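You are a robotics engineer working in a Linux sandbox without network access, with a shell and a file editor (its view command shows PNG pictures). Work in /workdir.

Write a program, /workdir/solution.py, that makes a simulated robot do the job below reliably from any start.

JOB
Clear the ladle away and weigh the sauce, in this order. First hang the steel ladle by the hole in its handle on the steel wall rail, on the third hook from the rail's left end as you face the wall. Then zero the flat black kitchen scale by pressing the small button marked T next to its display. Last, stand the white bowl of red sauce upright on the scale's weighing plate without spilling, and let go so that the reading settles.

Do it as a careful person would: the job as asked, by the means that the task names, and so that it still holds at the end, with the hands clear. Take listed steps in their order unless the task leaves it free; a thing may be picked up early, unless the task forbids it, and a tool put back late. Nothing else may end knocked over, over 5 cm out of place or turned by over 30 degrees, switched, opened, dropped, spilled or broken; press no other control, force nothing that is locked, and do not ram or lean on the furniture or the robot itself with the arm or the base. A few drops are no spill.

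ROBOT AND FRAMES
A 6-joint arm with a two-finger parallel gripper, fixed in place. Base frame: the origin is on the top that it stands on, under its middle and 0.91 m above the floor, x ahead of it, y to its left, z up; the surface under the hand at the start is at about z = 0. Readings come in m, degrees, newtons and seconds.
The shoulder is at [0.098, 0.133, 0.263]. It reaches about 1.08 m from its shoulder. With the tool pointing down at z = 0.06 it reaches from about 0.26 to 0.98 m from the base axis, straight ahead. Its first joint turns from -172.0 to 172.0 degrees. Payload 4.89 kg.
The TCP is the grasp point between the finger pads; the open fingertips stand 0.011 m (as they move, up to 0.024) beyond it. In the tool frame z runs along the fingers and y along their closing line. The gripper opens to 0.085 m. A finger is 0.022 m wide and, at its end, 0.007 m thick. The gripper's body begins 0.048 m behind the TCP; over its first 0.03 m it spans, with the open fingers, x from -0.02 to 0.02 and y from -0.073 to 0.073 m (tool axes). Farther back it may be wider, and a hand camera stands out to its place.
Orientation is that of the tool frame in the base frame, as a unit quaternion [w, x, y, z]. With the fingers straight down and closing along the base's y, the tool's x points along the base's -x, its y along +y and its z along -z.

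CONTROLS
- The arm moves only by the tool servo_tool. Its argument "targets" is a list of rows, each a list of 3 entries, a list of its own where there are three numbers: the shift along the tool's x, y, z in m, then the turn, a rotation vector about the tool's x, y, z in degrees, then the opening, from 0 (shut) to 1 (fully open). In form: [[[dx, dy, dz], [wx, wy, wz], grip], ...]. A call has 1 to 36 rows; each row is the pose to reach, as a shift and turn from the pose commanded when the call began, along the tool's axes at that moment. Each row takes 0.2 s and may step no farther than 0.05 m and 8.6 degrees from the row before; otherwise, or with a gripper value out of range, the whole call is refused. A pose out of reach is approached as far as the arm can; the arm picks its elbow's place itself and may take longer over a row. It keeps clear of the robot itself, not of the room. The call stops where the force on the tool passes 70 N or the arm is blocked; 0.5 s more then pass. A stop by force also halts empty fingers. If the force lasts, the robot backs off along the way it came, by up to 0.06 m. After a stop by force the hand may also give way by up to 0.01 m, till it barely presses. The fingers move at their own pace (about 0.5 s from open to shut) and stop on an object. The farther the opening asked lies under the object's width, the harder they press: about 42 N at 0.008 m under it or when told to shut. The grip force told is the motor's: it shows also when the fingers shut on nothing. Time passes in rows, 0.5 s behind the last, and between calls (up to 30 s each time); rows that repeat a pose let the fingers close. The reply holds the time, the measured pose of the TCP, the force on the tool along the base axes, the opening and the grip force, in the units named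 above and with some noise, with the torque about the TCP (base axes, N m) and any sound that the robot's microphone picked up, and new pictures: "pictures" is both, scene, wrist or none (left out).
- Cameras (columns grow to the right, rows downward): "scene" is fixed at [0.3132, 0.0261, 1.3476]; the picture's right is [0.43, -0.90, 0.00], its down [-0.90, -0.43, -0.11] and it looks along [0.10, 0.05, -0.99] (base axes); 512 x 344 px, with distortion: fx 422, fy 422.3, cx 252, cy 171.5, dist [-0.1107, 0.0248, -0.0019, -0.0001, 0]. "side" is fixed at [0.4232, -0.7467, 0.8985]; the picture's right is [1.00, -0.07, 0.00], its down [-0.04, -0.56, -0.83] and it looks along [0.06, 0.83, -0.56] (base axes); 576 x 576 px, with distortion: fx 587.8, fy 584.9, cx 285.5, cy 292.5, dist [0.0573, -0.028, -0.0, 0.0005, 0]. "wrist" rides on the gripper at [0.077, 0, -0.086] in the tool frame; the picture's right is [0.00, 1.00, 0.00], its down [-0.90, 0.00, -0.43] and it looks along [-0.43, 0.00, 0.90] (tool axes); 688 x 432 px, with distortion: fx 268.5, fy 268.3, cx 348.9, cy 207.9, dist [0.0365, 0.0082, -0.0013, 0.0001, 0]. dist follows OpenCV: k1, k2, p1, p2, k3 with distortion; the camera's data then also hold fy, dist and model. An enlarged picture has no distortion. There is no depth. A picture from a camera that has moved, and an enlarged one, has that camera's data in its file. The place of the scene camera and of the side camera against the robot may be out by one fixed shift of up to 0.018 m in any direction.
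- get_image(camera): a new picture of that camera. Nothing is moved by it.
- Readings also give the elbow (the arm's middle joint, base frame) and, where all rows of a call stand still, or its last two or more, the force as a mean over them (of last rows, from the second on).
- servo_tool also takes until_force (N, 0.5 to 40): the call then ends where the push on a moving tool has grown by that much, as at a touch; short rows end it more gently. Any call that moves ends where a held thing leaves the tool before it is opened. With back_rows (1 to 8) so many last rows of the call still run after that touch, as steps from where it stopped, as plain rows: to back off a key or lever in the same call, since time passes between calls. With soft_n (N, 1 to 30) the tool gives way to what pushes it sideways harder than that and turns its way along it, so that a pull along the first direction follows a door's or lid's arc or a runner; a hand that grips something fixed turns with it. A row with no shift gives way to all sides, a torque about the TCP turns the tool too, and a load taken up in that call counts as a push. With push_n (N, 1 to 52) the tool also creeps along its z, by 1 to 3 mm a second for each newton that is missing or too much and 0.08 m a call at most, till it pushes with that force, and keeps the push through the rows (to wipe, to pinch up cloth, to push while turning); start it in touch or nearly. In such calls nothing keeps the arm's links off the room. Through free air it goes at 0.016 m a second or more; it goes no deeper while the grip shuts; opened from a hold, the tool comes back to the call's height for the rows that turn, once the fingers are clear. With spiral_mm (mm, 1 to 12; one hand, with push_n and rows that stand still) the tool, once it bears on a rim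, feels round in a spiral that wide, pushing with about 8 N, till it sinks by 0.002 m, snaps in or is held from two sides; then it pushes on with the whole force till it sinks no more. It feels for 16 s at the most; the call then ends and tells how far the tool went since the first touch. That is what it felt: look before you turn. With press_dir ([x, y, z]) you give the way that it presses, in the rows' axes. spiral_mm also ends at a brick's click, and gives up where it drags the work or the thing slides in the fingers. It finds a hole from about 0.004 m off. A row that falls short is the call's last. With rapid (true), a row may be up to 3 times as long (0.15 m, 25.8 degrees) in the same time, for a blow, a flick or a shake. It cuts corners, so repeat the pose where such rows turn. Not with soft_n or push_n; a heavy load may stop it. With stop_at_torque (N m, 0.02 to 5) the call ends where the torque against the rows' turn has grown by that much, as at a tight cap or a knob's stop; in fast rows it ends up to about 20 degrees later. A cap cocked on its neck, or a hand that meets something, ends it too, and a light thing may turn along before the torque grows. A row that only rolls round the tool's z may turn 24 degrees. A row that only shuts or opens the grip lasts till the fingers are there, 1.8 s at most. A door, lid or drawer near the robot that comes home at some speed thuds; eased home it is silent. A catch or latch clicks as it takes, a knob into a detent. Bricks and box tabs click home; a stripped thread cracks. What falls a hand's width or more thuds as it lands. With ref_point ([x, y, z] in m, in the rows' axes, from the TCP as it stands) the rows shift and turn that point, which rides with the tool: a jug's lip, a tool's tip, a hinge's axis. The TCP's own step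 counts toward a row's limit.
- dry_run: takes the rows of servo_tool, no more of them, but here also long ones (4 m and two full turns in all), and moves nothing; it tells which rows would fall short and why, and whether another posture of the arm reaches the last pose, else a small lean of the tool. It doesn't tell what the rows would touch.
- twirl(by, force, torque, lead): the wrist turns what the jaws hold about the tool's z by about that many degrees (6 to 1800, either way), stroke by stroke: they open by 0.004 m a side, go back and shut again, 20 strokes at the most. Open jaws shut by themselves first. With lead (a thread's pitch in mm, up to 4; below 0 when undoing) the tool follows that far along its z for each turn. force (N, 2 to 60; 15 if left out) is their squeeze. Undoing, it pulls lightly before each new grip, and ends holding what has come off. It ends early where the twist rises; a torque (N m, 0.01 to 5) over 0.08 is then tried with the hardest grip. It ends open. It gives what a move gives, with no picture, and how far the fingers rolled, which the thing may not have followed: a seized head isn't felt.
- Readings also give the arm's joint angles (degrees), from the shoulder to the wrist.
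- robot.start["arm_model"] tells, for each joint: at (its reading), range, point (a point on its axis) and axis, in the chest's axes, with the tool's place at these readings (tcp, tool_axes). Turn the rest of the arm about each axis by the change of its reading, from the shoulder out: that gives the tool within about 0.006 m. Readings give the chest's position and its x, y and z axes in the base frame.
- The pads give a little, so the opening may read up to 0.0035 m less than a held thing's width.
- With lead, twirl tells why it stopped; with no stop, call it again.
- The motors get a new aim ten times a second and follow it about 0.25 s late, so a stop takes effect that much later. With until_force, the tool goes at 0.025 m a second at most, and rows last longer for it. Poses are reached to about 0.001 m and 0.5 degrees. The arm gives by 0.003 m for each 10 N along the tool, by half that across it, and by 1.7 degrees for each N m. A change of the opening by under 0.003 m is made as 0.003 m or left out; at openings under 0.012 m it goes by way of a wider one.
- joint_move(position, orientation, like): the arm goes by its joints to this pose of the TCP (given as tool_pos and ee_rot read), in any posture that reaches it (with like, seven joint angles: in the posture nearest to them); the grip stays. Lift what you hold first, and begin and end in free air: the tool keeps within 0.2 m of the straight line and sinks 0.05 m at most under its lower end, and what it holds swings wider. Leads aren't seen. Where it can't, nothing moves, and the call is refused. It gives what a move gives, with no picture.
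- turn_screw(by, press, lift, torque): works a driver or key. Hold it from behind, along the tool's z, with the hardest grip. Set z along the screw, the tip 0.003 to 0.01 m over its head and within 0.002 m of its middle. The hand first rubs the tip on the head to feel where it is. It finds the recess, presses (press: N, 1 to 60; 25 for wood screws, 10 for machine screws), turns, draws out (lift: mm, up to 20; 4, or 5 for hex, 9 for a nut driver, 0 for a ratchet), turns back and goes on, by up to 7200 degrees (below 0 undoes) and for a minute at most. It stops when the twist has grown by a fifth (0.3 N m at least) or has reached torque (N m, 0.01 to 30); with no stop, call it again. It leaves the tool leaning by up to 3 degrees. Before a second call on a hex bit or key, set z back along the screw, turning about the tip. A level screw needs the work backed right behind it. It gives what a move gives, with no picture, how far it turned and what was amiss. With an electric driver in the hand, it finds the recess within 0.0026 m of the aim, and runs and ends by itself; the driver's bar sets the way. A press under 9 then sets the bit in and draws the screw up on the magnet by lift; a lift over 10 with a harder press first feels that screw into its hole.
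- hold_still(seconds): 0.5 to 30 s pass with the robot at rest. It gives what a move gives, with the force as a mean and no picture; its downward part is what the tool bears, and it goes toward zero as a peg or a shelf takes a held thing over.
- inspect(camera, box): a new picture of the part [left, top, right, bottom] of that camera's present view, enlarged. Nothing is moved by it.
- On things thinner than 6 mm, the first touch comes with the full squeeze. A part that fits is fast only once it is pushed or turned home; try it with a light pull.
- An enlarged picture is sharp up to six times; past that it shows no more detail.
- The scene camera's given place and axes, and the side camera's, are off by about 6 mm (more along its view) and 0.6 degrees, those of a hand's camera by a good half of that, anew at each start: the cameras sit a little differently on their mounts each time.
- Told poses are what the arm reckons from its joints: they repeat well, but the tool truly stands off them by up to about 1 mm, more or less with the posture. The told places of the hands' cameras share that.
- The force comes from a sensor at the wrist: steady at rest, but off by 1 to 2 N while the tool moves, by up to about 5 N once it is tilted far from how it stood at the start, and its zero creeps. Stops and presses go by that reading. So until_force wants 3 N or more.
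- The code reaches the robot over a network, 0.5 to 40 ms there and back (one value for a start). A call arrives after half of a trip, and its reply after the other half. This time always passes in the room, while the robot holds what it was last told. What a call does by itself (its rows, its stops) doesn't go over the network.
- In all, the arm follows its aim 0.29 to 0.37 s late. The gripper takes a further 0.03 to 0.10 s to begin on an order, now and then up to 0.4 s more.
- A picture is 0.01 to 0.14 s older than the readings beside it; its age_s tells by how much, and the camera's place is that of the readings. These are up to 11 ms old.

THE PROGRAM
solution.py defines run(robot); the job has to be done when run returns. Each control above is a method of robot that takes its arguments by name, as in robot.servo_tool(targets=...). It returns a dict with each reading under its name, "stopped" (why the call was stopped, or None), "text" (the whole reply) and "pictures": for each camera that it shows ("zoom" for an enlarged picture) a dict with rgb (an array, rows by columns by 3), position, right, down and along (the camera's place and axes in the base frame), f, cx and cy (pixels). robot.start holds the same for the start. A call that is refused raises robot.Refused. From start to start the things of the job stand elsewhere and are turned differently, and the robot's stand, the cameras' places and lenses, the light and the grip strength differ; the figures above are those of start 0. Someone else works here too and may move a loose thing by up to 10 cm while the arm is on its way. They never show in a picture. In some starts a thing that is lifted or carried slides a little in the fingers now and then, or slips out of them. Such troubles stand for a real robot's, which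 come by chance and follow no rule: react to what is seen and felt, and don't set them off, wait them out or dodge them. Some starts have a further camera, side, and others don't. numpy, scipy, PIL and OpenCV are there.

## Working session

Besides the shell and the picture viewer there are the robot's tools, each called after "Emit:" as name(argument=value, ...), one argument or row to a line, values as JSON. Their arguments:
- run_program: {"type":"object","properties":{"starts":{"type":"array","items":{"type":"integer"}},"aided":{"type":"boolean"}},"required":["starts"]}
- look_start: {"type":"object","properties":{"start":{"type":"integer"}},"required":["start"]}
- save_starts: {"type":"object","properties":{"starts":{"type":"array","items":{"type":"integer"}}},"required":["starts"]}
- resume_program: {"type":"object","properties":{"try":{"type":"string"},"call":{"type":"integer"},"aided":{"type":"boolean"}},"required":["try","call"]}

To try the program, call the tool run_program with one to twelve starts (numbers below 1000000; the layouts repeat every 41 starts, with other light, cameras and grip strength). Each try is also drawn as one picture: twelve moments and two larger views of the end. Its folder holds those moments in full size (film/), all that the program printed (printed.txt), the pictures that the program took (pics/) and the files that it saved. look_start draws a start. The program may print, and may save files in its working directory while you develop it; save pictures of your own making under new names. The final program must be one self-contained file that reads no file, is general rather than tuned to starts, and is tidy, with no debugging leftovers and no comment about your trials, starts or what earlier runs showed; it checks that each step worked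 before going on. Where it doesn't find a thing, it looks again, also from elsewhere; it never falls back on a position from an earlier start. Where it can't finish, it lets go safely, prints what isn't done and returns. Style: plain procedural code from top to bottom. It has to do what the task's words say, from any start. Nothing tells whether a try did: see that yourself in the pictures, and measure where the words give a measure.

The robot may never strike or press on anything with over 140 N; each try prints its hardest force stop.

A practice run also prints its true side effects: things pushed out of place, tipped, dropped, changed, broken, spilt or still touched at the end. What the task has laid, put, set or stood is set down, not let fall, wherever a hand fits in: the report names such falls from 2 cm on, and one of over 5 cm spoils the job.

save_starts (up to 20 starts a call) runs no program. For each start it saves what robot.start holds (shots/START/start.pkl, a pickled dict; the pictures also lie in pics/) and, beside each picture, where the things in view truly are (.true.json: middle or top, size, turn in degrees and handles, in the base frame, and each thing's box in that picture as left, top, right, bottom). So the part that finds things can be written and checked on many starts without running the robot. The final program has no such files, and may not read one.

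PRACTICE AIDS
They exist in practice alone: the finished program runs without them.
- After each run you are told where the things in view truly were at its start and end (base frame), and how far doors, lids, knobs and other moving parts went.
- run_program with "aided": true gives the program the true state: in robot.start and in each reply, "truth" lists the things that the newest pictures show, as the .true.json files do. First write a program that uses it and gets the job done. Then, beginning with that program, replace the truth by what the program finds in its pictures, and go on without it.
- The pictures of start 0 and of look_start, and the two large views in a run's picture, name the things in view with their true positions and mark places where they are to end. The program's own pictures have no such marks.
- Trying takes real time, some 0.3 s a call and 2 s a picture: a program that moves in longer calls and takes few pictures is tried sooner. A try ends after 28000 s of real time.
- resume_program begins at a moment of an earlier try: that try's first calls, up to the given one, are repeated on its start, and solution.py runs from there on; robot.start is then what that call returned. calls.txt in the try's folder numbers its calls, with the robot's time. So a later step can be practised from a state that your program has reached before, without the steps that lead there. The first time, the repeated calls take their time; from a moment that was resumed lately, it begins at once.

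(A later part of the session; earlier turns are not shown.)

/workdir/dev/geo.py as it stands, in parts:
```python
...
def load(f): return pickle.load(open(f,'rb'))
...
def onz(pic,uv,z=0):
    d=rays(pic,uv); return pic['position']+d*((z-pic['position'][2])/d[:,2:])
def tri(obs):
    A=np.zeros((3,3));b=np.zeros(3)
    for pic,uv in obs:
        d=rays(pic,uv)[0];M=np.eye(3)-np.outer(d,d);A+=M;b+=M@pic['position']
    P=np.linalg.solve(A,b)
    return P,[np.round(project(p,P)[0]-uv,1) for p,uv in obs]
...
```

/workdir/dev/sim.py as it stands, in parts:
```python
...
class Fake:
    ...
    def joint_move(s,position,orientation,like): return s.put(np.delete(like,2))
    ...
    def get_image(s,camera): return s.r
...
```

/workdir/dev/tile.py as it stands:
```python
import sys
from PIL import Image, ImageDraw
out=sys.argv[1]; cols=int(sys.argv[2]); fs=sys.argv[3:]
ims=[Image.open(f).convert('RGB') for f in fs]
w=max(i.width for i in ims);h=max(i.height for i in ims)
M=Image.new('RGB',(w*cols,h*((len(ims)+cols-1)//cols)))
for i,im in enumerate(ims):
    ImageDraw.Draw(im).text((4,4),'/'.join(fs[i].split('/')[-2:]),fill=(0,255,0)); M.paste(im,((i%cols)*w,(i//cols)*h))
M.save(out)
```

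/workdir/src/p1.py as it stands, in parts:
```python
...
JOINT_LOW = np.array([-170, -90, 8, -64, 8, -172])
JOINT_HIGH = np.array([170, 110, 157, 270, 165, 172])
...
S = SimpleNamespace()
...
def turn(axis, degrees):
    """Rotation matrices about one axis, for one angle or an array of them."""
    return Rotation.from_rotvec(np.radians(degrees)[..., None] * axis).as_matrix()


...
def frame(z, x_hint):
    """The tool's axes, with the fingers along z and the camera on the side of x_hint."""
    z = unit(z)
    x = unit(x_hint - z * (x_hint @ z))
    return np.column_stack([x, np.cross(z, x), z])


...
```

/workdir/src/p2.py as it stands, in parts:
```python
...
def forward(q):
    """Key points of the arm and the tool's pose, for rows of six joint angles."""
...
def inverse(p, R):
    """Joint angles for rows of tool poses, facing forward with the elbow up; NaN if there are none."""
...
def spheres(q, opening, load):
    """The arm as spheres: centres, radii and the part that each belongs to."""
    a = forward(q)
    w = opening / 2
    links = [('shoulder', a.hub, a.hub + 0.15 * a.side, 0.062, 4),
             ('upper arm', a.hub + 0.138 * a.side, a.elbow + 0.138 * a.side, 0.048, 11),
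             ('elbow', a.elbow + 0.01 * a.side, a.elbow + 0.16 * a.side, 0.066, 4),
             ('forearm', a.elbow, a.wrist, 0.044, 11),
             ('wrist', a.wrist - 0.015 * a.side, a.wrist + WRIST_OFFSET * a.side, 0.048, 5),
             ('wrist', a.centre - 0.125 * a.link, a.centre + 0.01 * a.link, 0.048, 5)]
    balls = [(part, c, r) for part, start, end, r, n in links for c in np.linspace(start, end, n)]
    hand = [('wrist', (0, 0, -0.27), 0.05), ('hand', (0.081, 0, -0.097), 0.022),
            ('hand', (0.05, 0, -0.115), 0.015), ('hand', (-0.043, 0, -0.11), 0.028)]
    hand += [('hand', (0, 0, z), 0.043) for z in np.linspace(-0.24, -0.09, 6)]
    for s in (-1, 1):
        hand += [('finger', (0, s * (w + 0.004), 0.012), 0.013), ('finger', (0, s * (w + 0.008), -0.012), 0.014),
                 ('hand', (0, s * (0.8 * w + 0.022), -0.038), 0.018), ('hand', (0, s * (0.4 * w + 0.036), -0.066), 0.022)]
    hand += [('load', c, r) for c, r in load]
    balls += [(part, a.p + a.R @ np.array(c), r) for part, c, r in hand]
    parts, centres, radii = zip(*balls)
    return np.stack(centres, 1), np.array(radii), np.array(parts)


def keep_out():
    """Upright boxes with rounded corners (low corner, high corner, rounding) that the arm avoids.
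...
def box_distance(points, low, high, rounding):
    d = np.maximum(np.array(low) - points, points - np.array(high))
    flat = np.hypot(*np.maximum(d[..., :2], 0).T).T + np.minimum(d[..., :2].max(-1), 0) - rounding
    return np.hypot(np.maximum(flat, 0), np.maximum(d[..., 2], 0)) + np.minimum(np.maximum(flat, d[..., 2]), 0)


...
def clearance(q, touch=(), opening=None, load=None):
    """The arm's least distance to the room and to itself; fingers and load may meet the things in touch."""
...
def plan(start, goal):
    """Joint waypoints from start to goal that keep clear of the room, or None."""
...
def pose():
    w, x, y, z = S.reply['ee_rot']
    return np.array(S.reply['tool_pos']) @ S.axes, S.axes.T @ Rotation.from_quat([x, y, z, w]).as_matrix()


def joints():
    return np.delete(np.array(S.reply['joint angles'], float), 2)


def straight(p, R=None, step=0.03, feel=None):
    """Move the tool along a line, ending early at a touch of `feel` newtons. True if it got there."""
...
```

Emit:
run_program(
  starts=[33],
  aided=true,
)

```text
start 33: the program ran to its end; ended at 3 s after 5 calls; force stops 0; side effects: none; picture: runs/012_start33/film.png
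truly, at the start (base frame, m): sauce ladle middle [0.458, -0.156, 0.03], turned -8.0 degrees; third utensil rail hook top [0.487, -0.078, 0.515], turned -45.0 degrees; kitchen scale tare button middle [0.387, -0.65, 0.019], slid to -0.0 (shut 0.0, open 0.002); small bowl middle [0.209, -0.288, 0.034], turned -1.0 degrees; kitchen scale pan top [0.421, -0.537, 0.018], turned -45.0 degrees
truly, at the end (base frame, m): sauce ladle middle [0.458, -0.156, 0.03], turned -8.0 degrees; third utensil rail hook top [0.487, -0.078, 0.515], turned -45.0 degrees; kitchen scale tare button middle [0.387, -0.65, 0.019], slid to -0.0 (shut 0.0, open 0.002); small bowl middle [0.209, -0.288, 0.034], turned -1.0 degrees; kitchen scale pan top [0.421, -0.537, 0.018], turned -45.0 degrees
truly, parts that move: kitchen scale tare button slides from 0 (shut) to 2 (open) mm: -0 at the start, -0 to -0 on the way, -0 at the end
{'at': [165.22, -68.6, 0.0, 93.15, 24.53, 90.02, 165.2], 'range': [[-170.0, 170.0], [-95.0, 112.0], [0.0, 0.0], [2.0, 164.0], [-66.0, 273.0], [-170.0, 170.0], [-175.0, 175.0]], 'point': [[0.06, 0.0, 0.0], [0.0248, -0.1334, 0.0], [0.0248, -0.1334, 0.0], [0.4408, -0.1077, 0.1551], [0.2833, -0.0662, 0.5117], [0.2509, -0.189, 0.5117], [0.1543, -0.1634, 0.4116]], 'axis': [[0.0, 0.0, 1.0], [-0.2552, -0.9669, 0.0], [0.0, 0.0, 0.0], [-0.2552, -0.9669, 0.0], [0.2552, 0.9669, 0.0], [0.9669, -0.2552, 0.0005], [0.0006, 0.0003, -1.0]], 'slides': [False, False, False, False, False, False, False], 'tcp': [0.1543, -0.1634, 0.2696], 'tool_axes': [[-1.0, -0.0003, -0.0006], [-0.0003, 1.0, 0.0003], [0.0006, 0.0003, -1.0]]}
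  joint t=1 [ 0.126 -0.166  0.539] [160 -66   0  93  24  90 165] w 0.0851 F [0.2, -0.2, 0.0]  
  joint t=2 [ 0.097 -0.165  0.545] [156 -62   0  93  25  90 166] w 0.0851 F [-0.2, 0.5, -0.1]  
  joint t=3 [ 0.07 -0.16  0.55] [150 -60   0  93  24  90 165] w 0.0851 F [-0.1, 0.5, -0.1]  
  REFUSED joint_move it found no way there; nothing moved
  pic 1 _run_code
```

```bash
cd /workdir; cat > src/e9.py <<'E'

def run(robot):
    S.robot, S.reply, S.grip, S.load, S.loose, S.hook = robot, robot.start, 1.0, [], {}, None
    S.axes=np.eye(3)
    for q in ([158,-68,75,7,90,165],[150,-68,60,-8,90,165],[145,-68,60,-8,90,165],[140,-68,60,-8,90,165],[135,-68,60,-8,90,165],[130,-68,60,-8,90,165],[120,-68,60,-8,90,165],[110,-68,60,-8,90,165]):
        arm=forward(np.array(q,float))
        x, y, z, w = Rotation.from_matrix(arm.R[0]).as_quat().tolist()
        try: S.reply = S.robot.joint_move(position=(arm.p[0]).tolist(), orientation=[w, x, y, z], like=np.insert(q, 2, 0).tolist())
        except robot.Refused: break
        if S.reply['stopped']: break
    robot.get_image(camera='scene')
E
cat src/p1.py src/p2.py src/e9.py src/dbg.py > solution.py; python - <<'E'
G={}; exec(open('/workdir/src/p1.py').read()+open('/workdir/src/p2.py').read(),G); globals().update(G)
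S.axes=turn(Z,-45.); S.hook=np.array([0.4,0.289,0.515]); S.wall=0.35; S.loose={}; S.load=[]; S.reply={'width':0.085}
for q in ([165,-68,93,24,90,165],[158,-68,75,7,90,165],[150,-68,60,-8,90,165],[145,-68,60,-8,90,165],[140,-68,60,-8,90,165],[135,-68,60,-8,90,165],[130,-68,60,-8,90,165],[120,-68,60,-8,90,165],[110,-68,60,-8,90,165]):
    c,r,parts=spheres(np.array(q,float),0.085,[])
    o=[(round(float((box_distance(c,*b)-r).min()),3),n,str(parts[(box_distance(c,*b)-r).argmin()])) for n,b in keep_out().items()]
    print(q,sorted(o)[:2],np.round(forward(q).p,2))
E
```

```text
[165, -68, 93, 24, 90, 165] [(0.008, 'rail', 'forearm'), (0.053, 'wall', 'elbow')] [[ 0.22 -0.01  0.53]]
[158, -68, 75, 7, 90, 165] [(-0.035, 'cupboard', 'wrist'), (0.036, 'rail', 'forearm')] [[0.32 0.02 0.57]]
[150, -68, 60, -8, 90, 165] [(-0.098, 'cupboard', 'wrist'), (0.078, 'rail', 'forearm')] [[0.41 0.   0.57]]
[145, -68, 60, -8, 90, 165] [(-0.093, 'cupboard', 'wrist'), (0.106, 'bottles', 'shoulder')] [[ 0.41 -0.03  0.57]]
[140, -68, 60, -8, 90, 165] [(-0.089, 'cupboard', 'wrist'), (0.106, 'bottles', 'shoulder')] [[ 0.4  -0.06  0.57]]
[135, -68, 60, -8, 90, 165] [(-0.089, 'cupboard', 'wrist'), (0.106, 'bottles', 'shoulder')] [[ 0.39 -0.09  0.57]]
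[130, -68, 60, -8, 90, 165] [(-0.051, 'cupboard', 'wrist'), (0.106, 'bottles', 'shoulder')] [[ 0.38 -0.12  0.57]]
[120, -68, 60, -8, 90, 165] [(0.026, 'cupboard', 'wrist'), (0.106, 'bottles', 'shoulder')] [[ 0.34 -0.18  0.57]]
[110, -68, 60, -8, 90, 165] [(0.101, 'cupboard', 'wrist'), (0.106, 'bottles', 'shoulder')] [[ 0.3  -0.23  0.57]]
```

```bash
cd /workdir; python - <<'E'
import re
s=open('src/p2.py').read()
s=s.replace("0.062, 4),\n             ('upper arm', a.hub + 0.138 * a.side, a.elbow + 0.138 * a.side, 0.048, 11),","0.062, 4),\n             ('upper arm', 0.8 * a.hub + 0.2 * a.elbow + 0.138 * a.side, a.elbow + 0.138 * a.side, 0.048, 9),")
open('src/p2.py','w').write(s)
E
cat > src/e9.py <<'E'

def run(robot):
    S.robot, S.reply, S.grip, S.load, S.loose, S.hook = robot, robot.start, 1.0, [], {}, None
    S.random = np.random.default_rng(0)
    S.axes=turn(Z,-45.); S.hook=np.array([0.4,0.289,0.515]); S.wall=0.35
    goal=inverse(np.array([0.34, S.wall - 0.27, 0.47]), frame(Y - 0.1 * Z, Z))[0]
    path=plan(joints(),goal); print(np.round(path))
    for a,b in zip(path,path[1:]):
      for q in np.linspace(a,b,int(abs(a-b).max()/12)+2)[1:]:
        arm=forward(np.array(q,float))
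        x, y, z, w = Rotation.from_matrix(S.axes@arm.R[0]).as_quat().tolist()
        try: S.reply = S.robot.joint_move(position=(S.axes@arm.p[0]).tolist(), orientation=[w, x, y, z], like=np.insert(q, 2, 0).tolist())
        except robot.Refused: print(q); return
        if S.reply['stopped']: return
    print([t for t in robot.get_image(camera='wrist')['truth'] if 'spray' in t['name']])
E
cat src/p1.py src/p2.py src/e9.py src/dbg.py > solution.py; cd dev; time python - <<'E'
from sim import *
G={}; exec(''.join(open('/workdir/src/'+f).read() for f in ('p1.py','p2.py','e9.py')),G)
G['run'](Fake(33,G))
E
```

```text
AttributeError: 'NoneType' object has no attribute 'rint'

The above exception was the direct cause of the following exception:

Traceback (most recent call last):
  File "<stdin>", line 3, in <module>
  File "<string>", line 289, in run
TypeError: loop of ufunc does not support argument 0 of type NoneType which has no callable rint method

real	0m6.642s
user	0m6.700s
sys	0m0.118s
```

```bash
cd /workdir; python - <<'E'
G={}; exec(open('/workdir/src/p1.py').read()+open('/workdir/src/p2.py').read(),G); globals().update(G)
S.axes=turn(Z,-45.); S.hook=np.array([0.4,0.289,0.515]); S.wall=0.35; S.loose={}; S.load=[]; S.reply={'width':0.085}
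rng=np.random.default_rng(0)
for q1 in range(165,-120,-15):
    q=rng.uniform(JOINT_LOW,JOINT_HIGH,(3000,6)); q[:,0]=q1; c=clearance(q); ok=c>0.025
    print(q1,round(c.max(),3),ok.mean().round(2),np.histogram(q[ok,1],np.arange(-90,111,20))[0])
E
```

```text
165 0.055 0.07 [39  2 13 59 87  0  0  0  0  0]
150 0.072 0.08 [41 28 29 98 36  0  0  0  0  0]
135 0.06 0.21 [ 44  21  66  15   0 104 212 118  52   2]
120 0.063 0.09 [  0   0   0   0  39 103  67  48   6   0]
105 0.051 0.02 [ 0  0  0  0 38 15  0  0  0  0]
90 0.05 0.01 [ 0  0  0  0 22  0  0  0  0  0]
75 0.051 0.01 [ 0  0  0  6 14  0  0  0  0  0]
60 0.051 0.09 [137  94  18   9  14   0   0   0   0   0]
45 0.072 0.09 [150  88  17  17   9   0   0   0   0   0]
30 0.072 0.09 [147  88  25  11   3   0   0   0   0   0]
15 0.072 0.16 [182 155  88  40   6   0   0   0   0   0]
0 0.072 0.16 [189 141  88  42   7   0   0   0   0   0]
-15 0.072 0.15 [190 122  73  61  11   0   0   0   0   0]
-30 0.071 0.09 [110  40  58  49   6   3   0   0   0   0]
-45 0.064 0.03 [ 7 16 26  0 14 14  0  0  0  0]
-60 0.069 0.06 [ 0  0  0  0 30 58 44 35 12  0]
-75 0.072 0.13 [  0   0   0   0  54 128  91  92  31   2]
-90 0.072 0.26 [  0   0   0  21 188 203 196 115  53   6]
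-105 0.072 0.26 [  0   0   0  35 155 208 207 123  38   2]
```

```bash
cd /workdir; cat > src/e9.py <<'E'

def run(robot):
    S.robot, S.reply, S.grip, S.load, S.loose, S.hook = robot, robot.start, 1.0, [], {}, None
    S.random = np.random.default_rng(0)
    S.axes=turn(Z,-45.); S.hook=np.array([0.4,0.289,0.515]); S.wall=0.35
    goal=np.array([165,-10,20,10,90,165.]); print(clearance(goal))
    path=plan(joints(),goal); print(np.round(path))
    path+=[np.array([a,b,20,10,90,165.]) for a,b in ((155,-8),(148,-5),(142,-3),(136,0),(130,2),(120,4),(105,4))]
    for a,b in zip(path,path[1:]):
      for q in np.linspace(a,b,int(abs(a-b).max()/25)+2)[1:]:
        arm=forward(np.array(q,float)); print(clearance(q))
        x, y, z, w = Rotation.from_matrix(S.axes@arm.R[0]).as_quat().tolist()
        try: S.reply = S.robot.joint_move(position=(S.axes@arm.p[0]).tolist(), orientation=[w, x, y, z], like=np.insert(q, 2, 0).tolist())
        except robot.Refused: print(q); return
        if S.reply['stopped']: return
E
cat src/p1.py src/p2.py src/e9.py src/dbg.py > solution.py; cd dev; time python - <<'E'
from sim import *
G={}; exec(''.join(open('/workdir/src/'+f).read() for f in ('p1.py','p2.py','e9.py')),G)
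G['run'](Fake(33,G))
E
```

```text
[-0.0361]
[[165. -69.  93.  24.  90. 165.]
 [158. -54.  68.  23.  86. 162.]
 [158. -30.  34.  29.  93. 155.]
 [165. -10.  20.  10.  90. 165.]]
[0.0264]
[0.0199]
[-0.0011]
[-0.0361]
[-0.0206]
[-0.0128]
[-0.0062]
[-0.0224]
[-0.0111]
[0.0194]
[-0.0031]
real	0m0.588s
user	0m0.704s
sys	0m0.071s
```

```bash
cd /workdir; sed -i 's/20,10,90,165/14,95,140,165/g' src/e9.py; cat src/p1.py src/p2.py src/e9.py src/dbg.py > solution.py; cd dev; time python - <<'E'
from sim import *
G={}; exec(''.join(open('/workdir/src/'+f).read() for f in ('p1.py','p2.py','e9.py')),G)
G['run'](Fake(33,G))
E
```

```text
[0.0108]
[[165. -69.  93.  24.  90. 165.]
 [134. -31.  34.  60. 114. 164.]
 [140. -13.  12.  82. 142. 168.]
 [165. -10.  14.  95. 140. 165.]]
[0.037]
[0.0378]
[0.0259]
[0.026]
[0.0251]
[0.0108]
[0.0224]
[-0.0278]
[-0.028]
[-0.0224]
[-0.0111]
[0.0234]
[0.0045]
real	0m1.443s
user	0m1.599s
sys	0m0.036s
```

Emit:
run_program(
  starts=[33],
  aided=true,
)

```text
start 33: the program ran to its end; ended at 2 s after 2 calls; force stops 0; side effects: none; picture: runs/013_start33/film.png
truly, at the start (base frame, m): sauce ladle middle [0.458, -0.156, 0.03], turned -8.0 degrees; third utensil rail hook top [0.487, -0.078, 0.515], turned -45.0 degrees; kitchen scale tare button middle [0.387, -0.65, 0.019], slid to -0.0 (shut 0.0, open 0.002); small bowl middle [0.209, -0.288, 0.034], turned -1.0 degrees; kitchen scale pan top [0.421, -0.537, 0.018], turned -45.0 degrees
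truly, at the end (base frame, m): sauce ladle middle [0.458, -0.156, 0.03], turned -8.0 degrees; third utensil rail hook top [0.487, -0.078, 0.515], turned -45.0 degrees; kitchen scale tare button middle [0.387, -0.65, 0.019], slid to -0.0 (shut 0.0, open 0.002); small bowl middle [0.209, -0.288, 0.034], turned -1.0 degrees; kitchen scale pan top [0.421, -0.537, 0.018], turned -45.0 degrees
truly, parts that move: kitchen scale tare button slides from 0 (shut) to 2 (open) mm: -0 at the start, -0 to -0 on the way, -0 at the end
[0.0108]
[[165. -69.  93.  24.  90. 165.]
 [134. -31.  34.  60. 114. 164.]
 [140. -13.  12.  82. 142. 168.]
 [165. -10.  14.  95. 140. 165.]]
[0.037]
  joint t=2 [ 0.137 -0.031  0.68 ] [154 -56   0  73  36  98 165] w 0.0851 F [1.1, -0.4, 0.6]  
[0.0378]
  REFUSED joint_move it found no way there; nothing moved
[144.0886 -43.8545  53.6575  48.0763 105.7078 164.3302]
```

```bash
cd /workdir; cat > src/e9.py <<'E'

def run(robot):
    S.robot, S.reply, S.grip, S.load, S.loose, S.hook = robot, robot.start, 1.0, [], {}, None
    S.axes=np.eye(3); p,R=pose()
    for goal in ([0.387,-0.65,0.25],[0.209,-0.288,0.2],[0.2,-0.35,0.5],[0.458,-0.156,0.1]):
        d=R.T@(np.array(goal)-p)
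        r=robot.r.dry_run(targets=[[(d*k/4).tolist(),[0,0,0],1] for k in range(1,5)]); print(goal,r['text'])
    for goal in ([0.154,-0.163,0.55],[0.2,-0.35,0.5],[0.3,-0.4,0.4],[0.387,-0.65,0.25]):
        q=inverse(np.array(goal),R)[0]; print(goal,q)
        if np.isnan(q[0]): continue
        try: S.reply=robot.joint_move(position=goal,orientation=S.reply['ee_rot'],like=np.insert(q,2,0).tolist()); print(S.reply['text']); break
        except robot.Refused: pass
E
cat src/p1.py src/p2.py src/e9.py src/dbg.py > solution.py
```

```text
(no output)
```

Emit:
run_program(
  starts=[33],
  aided=true,
)

```text
start 33: the program ran to its end; ended at 0 s after 8 calls; force stops 0; side effects: none; picture: runs/014_start33/film.png
truly, at the start (base frame, m): sauce ladle middle [0.458, -0.156, 0.03], turned -8.0 degrees; third utensil rail hook top [0.487, -0.078, 0.515], turned -45.0 degrees; kitchen scale tare button middle [0.387, -0.65, 0.019], slid to -0.0 (shut 0.0, open 0.002); small bowl middle [0.209, -0.288, 0.034], turned -1.0 degrees; kitchen scale pan top [0.421, -0.537, 0.018], turned -45.0 degrees
truly, at the end (base frame, m): sauce ladle middle [0.458, -0.156, 0.03], turned -8.0 degrees; third utensil rail hook top [0.487, -0.078, 0.515], turned -45.0 degrees; kitchen scale tare button middle [0.387, -0.65, 0.019], slid to -0.0 (shut 0.0, open 0.002); small bowl middle [0.209, -0.288, 0.034], turned -1.0 degrees; kitchen scale pan top [0.421, -0.537, 0.018], turned -45.0 degrees
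truly, parts that move: kitchen scale tare button slides from 0 (shut) to 2 (open) mm: -0 at the start, -0 to -0 on the way, -0 at the end
[0.387, -0.65, 0.25] would fall short: row 4 (row 4: joint 4 at its end (1 is at the shoulder); short by 0.045 m and 0.0 degrees; another posture of the arm reaches the last pose)
[0.209, -0.288, 0.2] would fall short: row 3, 4 (row 3: joint 2 at its end (1 is at the shoulder); short by 0.084 m and 0.0 degrees; another posture of the arm reaches the last pose)
[0.2, -0.35, 0.5] every row is in reach
[0.458, -0.156, 0.1] would fall short: row 1, 2, 3, 4 (row 1: joint 1 at its end (1 is at the shoulder); short by 0.022 m and 0.0 degrees; another posture of the arm reaches the last pose)
[0.154, -0.163, 0.55] [-105.4388  -43.4223   99.2254   55.803    90.     -105.4388]
  REFUSED joint_move it found no way there; nothing moved
[0.2, -0.35, 0.5] [-89.0211 -18.1499  97.0979  78.9481  90.     -89.0211]
  REFUSED joint_move it found no way there; nothing moved
[0.3, -0.4, 0.4] [-75.7302  -5.7696 102.1918  96.4222  90.     -75.7302]
  REFUSED joint_move it found no way there; nothing moved
[0.387, -0.65, 0.25] [-73.9064  34.7243  73.1488 107.8731  90.     -73.9064]
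  REFUSED joint_move it found no way there; nothing moved
```

```bash
cd /workdir; cat runs/014_start33/printed.txt
```

```text
[0.387, -0.65, 0.25] would fall short: row 4 (row 4: joint 4 at its end (1 is at the shoulder); short by 0.045 m and 0.0 degrees; another posture of the arm reaches the last pose)
[0.209, -0.288, 0.2] would fall short: row 3, 4 (row 3: joint 2 at its end (1 is at the shoulder); short by 0.084 m and 0.0 degrees; another posture of the arm reaches the last pose)
[0.2, -0.35, 0.5] every row is in reach
[0.458, -0.156, 0.1] would fall short: row 1, 2, 3, 4 (row 1: joint 1 at its end (1 is at the shoulder); short by 0.022 m and 0.0 degrees; another posture of the arm reaches the last pose)
[0.154, -0.163, 0.55] [-105.4388  -43.4223   99.2254   55.803    90.     -105.4388]
  REFUSED joint_move it found no way there; nothing moved
[0.2, -0.35, 0.5] [-89.0211 -18.1499  97.0979  78.9481  90.     -89.0211]
  REFUSED joint_move it found no way there; nothing moved
[0.3, -0.4, 0.4] [-75.7302  -5.7696 102.1918  96.4222  90.     -75.7302]
  REFUSED joint_move it found no way there; nothing moved
[0.387, -0.65, 0.25] [-73.9064  34.7243  73.1488 107.8731  90.     -73.9064]
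  REFUSED joint_move it found no way there; nothing moved
```

```bash
cd /workdir; cat > src/e9.py <<'E'

def run(robot):
    S.robot, S.reply, S.grip, S.load, S.loose, S.hook = robot, robot.start, 1.0, [], {}, None
    S.axes=np.eye(3); p,R=pose()
    for q in ([155,-66,85,19,90,155],[148,-64,75,11,90,148],[142,-64,72,8,90,142],[136,-64,70,6,90,136],[130,-64,68,4,90,130],[124,-64,66,2,90,124],[118,-64,66,2,90,118],[110,-64,66,2,90,110]):
        a=forward(np.array(q,float)); ok=straight(a.p[0],a.R[0],step=0.015); print(q,ok,S.reply['text'].split('\n')[-1])
        if not ok: break
    pic=robot.get_image(camera='scene')
    robot.inspect(camera='scene',box=[30,170,200,330])
    robot.inspect(camera='side',box=[10,300,200,490])
E
cat src/p1.py src/p2.py src/e9.py src/dbg.py > solution.py; python - <<'E'
G={}; exec(open('/workdir/src/p1.py').read()+open('/workdir/src/p2.py').read(),G); globals().update(G)
S.axes=turn(Z,-45.); S.hook=np.array([0.4,0.289,0.515]); S.wall=0.35; S.loose={}; S.load=[]; S.reply={'width':0.085}
for q in ([155,-66,85,19,90,155],[148,-64,75,11,90,148],[142,-64,72,8,90,142],[136,-64,70,6,90,136],[130,-64,68,4,90,130],[124,-64,66,2,90,124],[118,-64,66,2,90,118],[110,-64,66,2,90,110]):
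    c,r,parts=spheres(np.array(q,float),0.085,[])
    o=[(round(float((box_distance(c,*b)-r).min()),3),n,str(parts[(box_distance(c,*b)-r).argmin()])) for n,b in keep_out().items()]
    print(q,sorted(o)[:2],np.round(forward(q).p,2))
E
```

```text
[155, -66, 85, 19, 90, 155] [(0.045, 'cupboard', 'wrist'), (0.062, 'rail', 'forearm')] [[ 0.24 -0.03  0.56]]
[148, -64, 75, 11, 90, 148] [(0.013, 'cupboard', 'wrist'), (0.099, 'rail', 'elbow')] [[ 0.27 -0.04  0.59]]
[142, -64, 72, 8, 90, 142] [(0.006, 'cupboard', 'forearm'), (0.106, 'bottles', 'shoulder')] [[ 0.28 -0.06  0.6 ]]
[136, -64, 70, 6, 90, 136] [(-0.002, 'cupboard', 'forearm'), (0.106, 'bottles', 'shoulder')] [[ 0.29 -0.09  0.6 ]]
[130, -64, 68, 4, 90, 130] [(-0.006, 'cupboard', 'forearm'), (0.106, 'bottles', 'shoulder')] [[ 0.28 -0.11  0.6 ]]
[124, -64, 66, 2, 90, 124] [(0.004, 'cupboard', 'wrist'), (0.106, 'bottles', 'shoulder')] [[ 0.28 -0.14  0.6 ]]
[118, -64, 66, 2, 90, 118] [(0.035, 'cupboard', 'wrist'), (0.106, 'bottles', 'shoulder')] [[ 0.26 -0.16  0.6 ]]
[110, -64, 66, 2, 90, 110] [(0.085, 'cupboard', 'wrist'), (0.106, 'bottles', 'shoulder')] [[ 0.23 -0.19  0.6 ]]
```

```bash
cd /workdir; python - <<'E'
s=open('src/e9.py').read()
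import re
s=re.sub(r"for q in \(.*\):","for q in ([155,-62,86,24,90,155],[148,-59,79,20,90,148],[142,-57,74,17,90,142],[136,-56,72,16,90,136],[130,-56,70,14,90,130],[124,-56,68,12,90,124],[118,-56,66,10,90,118],[110,-56,66,10,90,110]):",s,1)
open('src/e9.py','w').write(s)
E
cat src/p1.py src/p2.py src/e9.py src/dbg.py > solution.py
```

```text
<stdin>:3: DeprecationWarning: 'count' is passed as positional argument
```

Emit:
run_program(
  starts=[33],
  aided=true,
)

```text
start 33: the program ran to its end; ended at 10 s after 11 calls; force stops 0; side effects: none; picture: runs/015_start33/film.png
truly, at the start (base frame, m): sauce ladle middle [0.458, -0.156, 0.03], turned -8.0 degrees; third utensil rail hook top [0.487, -0.078, 0.515], turned -45.0 degrees; kitchen scale tare button middle [0.387, -0.65, 0.019], slid to -0.0 (shut 0.0, open 0.002); small bowl middle [0.209, -0.288, 0.034], turned -1.0 degrees; kitchen scale pan top [0.421, -0.537, 0.018], turned -45.0 degrees
truly, at the end (base frame, m): sauce ladle middle [0.458, -0.156, 0.03], turned -8.0 degrees; third utensil rail hook top [0.487, -0.078, 0.515], turned -45.0 degrees; kitchen scale tare button middle [0.387, -0.65, 0.019], slid to -0.0 (shut 0.0, open 0.002); small bowl middle [0.209, -0.288, 0.034], turned -1.0 degrees; kitchen scale pan top [0.421, -0.537, 0.018], turned -45.0 degrees
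truly, parts that move: kitchen scale tare button slides from 0 (shut) to 2 (open) mm: -0 at the start, -0 to -0 on the way, -0 at the end
  servo t=2 [ 0.109 -0.17   0.579] [155 -62   0  86  24  90 155] w 0.0851 F [0.4, -0.2, 0.2]  
[155, -62, 86, 24, 90, 155] True chest axes: [[1.0, 0.0, 0.0], [0.0, 1.0, 0.0], [0.0, 0.0, 1.0]]
  servo t=3 [ 0.099 -0.182  0.608] [148 -59   0  79  20  90 148] w 0.0851 F [0.0, 0.1, 0.0]  
[148, -59, 79, 20, 90, 148] True chest axes: [[1.0, 0.0, 0.0], [0.0, 1.0, 0.0], [0.0, 0.0, 1.0]]
  servo t=4 [ 0.09  -0.193  0.627] [142 -57   0  74  17  90 142] w 0.0851 F [0.2, -0.4, -0.1]  
[142, -57, 74, 17, 90, 142] True chest axes: [[1.0, 0.0, 0.0], [0.0, 1.0, 0.0], [0.0, 0.0, 1.0]]
  servo t=6 [ 0.07  -0.196  0.636] [136 -56   0  72  16  90 136] w 0.0851 F [0.4, -0.3, 0.4]  
[136, -56, 72, 16, 90, 136] True chest axes: [[1.0, 0.0, 0.0], [0.0, 1.0, 0.0], [0.0, 0.0, 1.0]]
  servo t=7 [ 0.059 -0.207  0.639] [130 -56   0  70  14  90 130] w 0.0851 F [0.3, -0.1, 0.2]  
[130, -56, 70, 14, 90, 130] True chest axes: [[1.0, 0.0, 0.0], [0.0, 1.0, 0.0], [0.0, 0.0, 1.0]]
  servo t=8 [ 0.043 -0.216  0.642] [124 -56   0  68  12  90 124] w 0.0851 F [0.5, 0.1, 0.2]  
[124, -56, 68, 12, 90, 124] True chest axes: [[1.0, 0.0, 0.0], [0.0, 1.0, 0.0], [0.0, 0.0, 1.0]]
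  servo t=9 [ 0.029 -0.226  0.645] [118 -56   0  66  10  90 118] w 0.0851 F [0.6, -0.1, -0.1]  
[118, -56, 66, 10, 90, 118] True chest axes: [[1.0, 0.0, 0.0], [0.0, 1.0, 0.0], [0.0, 0.0, 1.0]]
  servo t=10 [ 0.024 -0.225  0.645] [117 -56   0  66  10  90 117] w 0.0851 F [0.9, -0.1, 0.0]  
[110, -56, 66, 10, 90, 110] False chest axes: [[1.0, 0.0, 0.0], [0.0, 1.0, 0.0], [0.0, 0.0, 1.0]]
  pic 1 _run_code
  pic 2 _run_code
  pic 3 _run_code
```

```bash
cd /workdir; ls runs/015_start33/pics; python dev/tile.py dev/a.png 2 $(ls runs/015_start33/pics/*zoom*.png)
```

```text
000_scene.json
000_scene.png
000_side.json
000_side.png
000_wrist.json
000_wrist.png
010_scene.json
010_scene.png
011_zoom.json
011_zoom.png
012_zoom.json
012_zoom.png
```

View /workdir/dev/a.png

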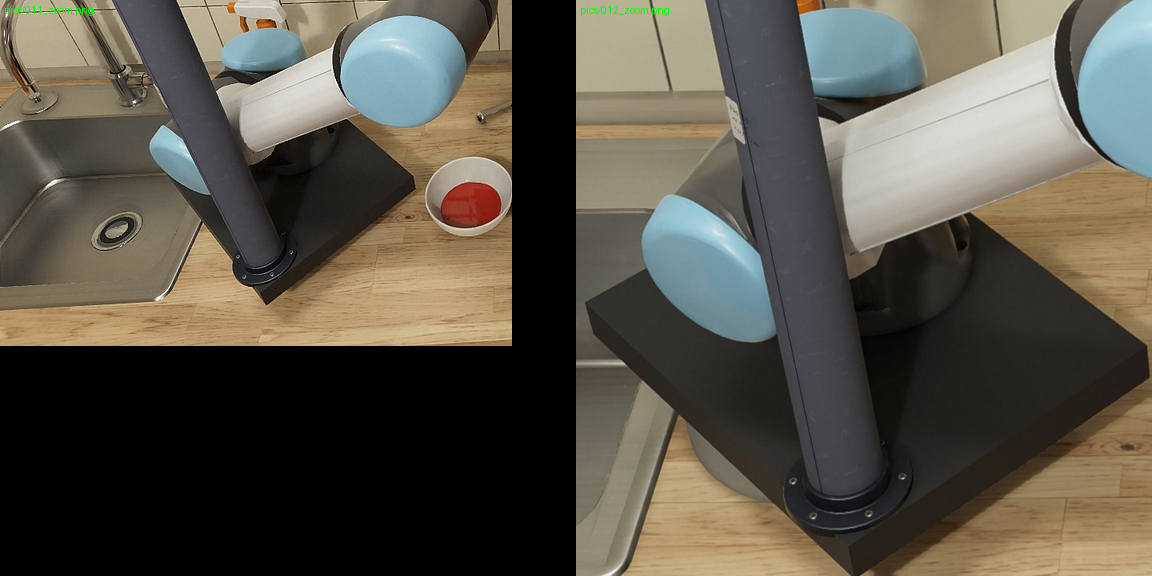

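```bash
cd /workdir; cat > dev/t5.py <<'E'
from geo import *
a=load('runs/015_start33/v02.pkl')['pic'];b=load('runs/015_start33/v03.pkl')['pic']
for n,u,v in (('right top',(414,176),(1146-576,346)),('right bot',(415,189),(1149-576,377)),('front bot',(267,305),(858-576,575)),('front top',(262,290),(850-576,541)),('flange',(265,260),(848-576,480)),('bowl',(468,196),None)):
    if v: print(n,tri([(a,u),(b,v)]))
    else: print(onz(a,u,0.068))
print(onz(b,(586-576,301),0.06),onz(b,(586-576,301),0.1))
E
python dev/t5.py
```

```text
right top (array([ 0.1815, -0.1623,  0.0225]), [array([-0.4, -0.3]), array([0.8, 0.5])])
right bot (array([ 0.1728, -0.1731,  0.0026]), [array([-0.1, -0. ]), array([ 0.1, -0.1])])
front bot (array([-0.1146, -0.195 ,  0.0314]), [array([0.3, 0.2]), array([-0.7, -0.7])])
front top (array([-0.1106, -0.1856,  0.0562]), [array([0.2, 0.2]), array([-0.5, -0.5])])
flange (array([-0.0865, -0.1555,  0.0744]), [array([-0.8, -0.8]), array([1.5, 1.6])])
[[ 0.1961 -0.297   0.068 ]]
[[-0.1159  0.1611  0.06  ]] [[-0.1319  0.1175  0.1   ]]
```

```bash
cd /workdir; cat src/p1.py src/p2.py src/e8.py src/dbg.py > solution.py
```

```text
(no output)
```

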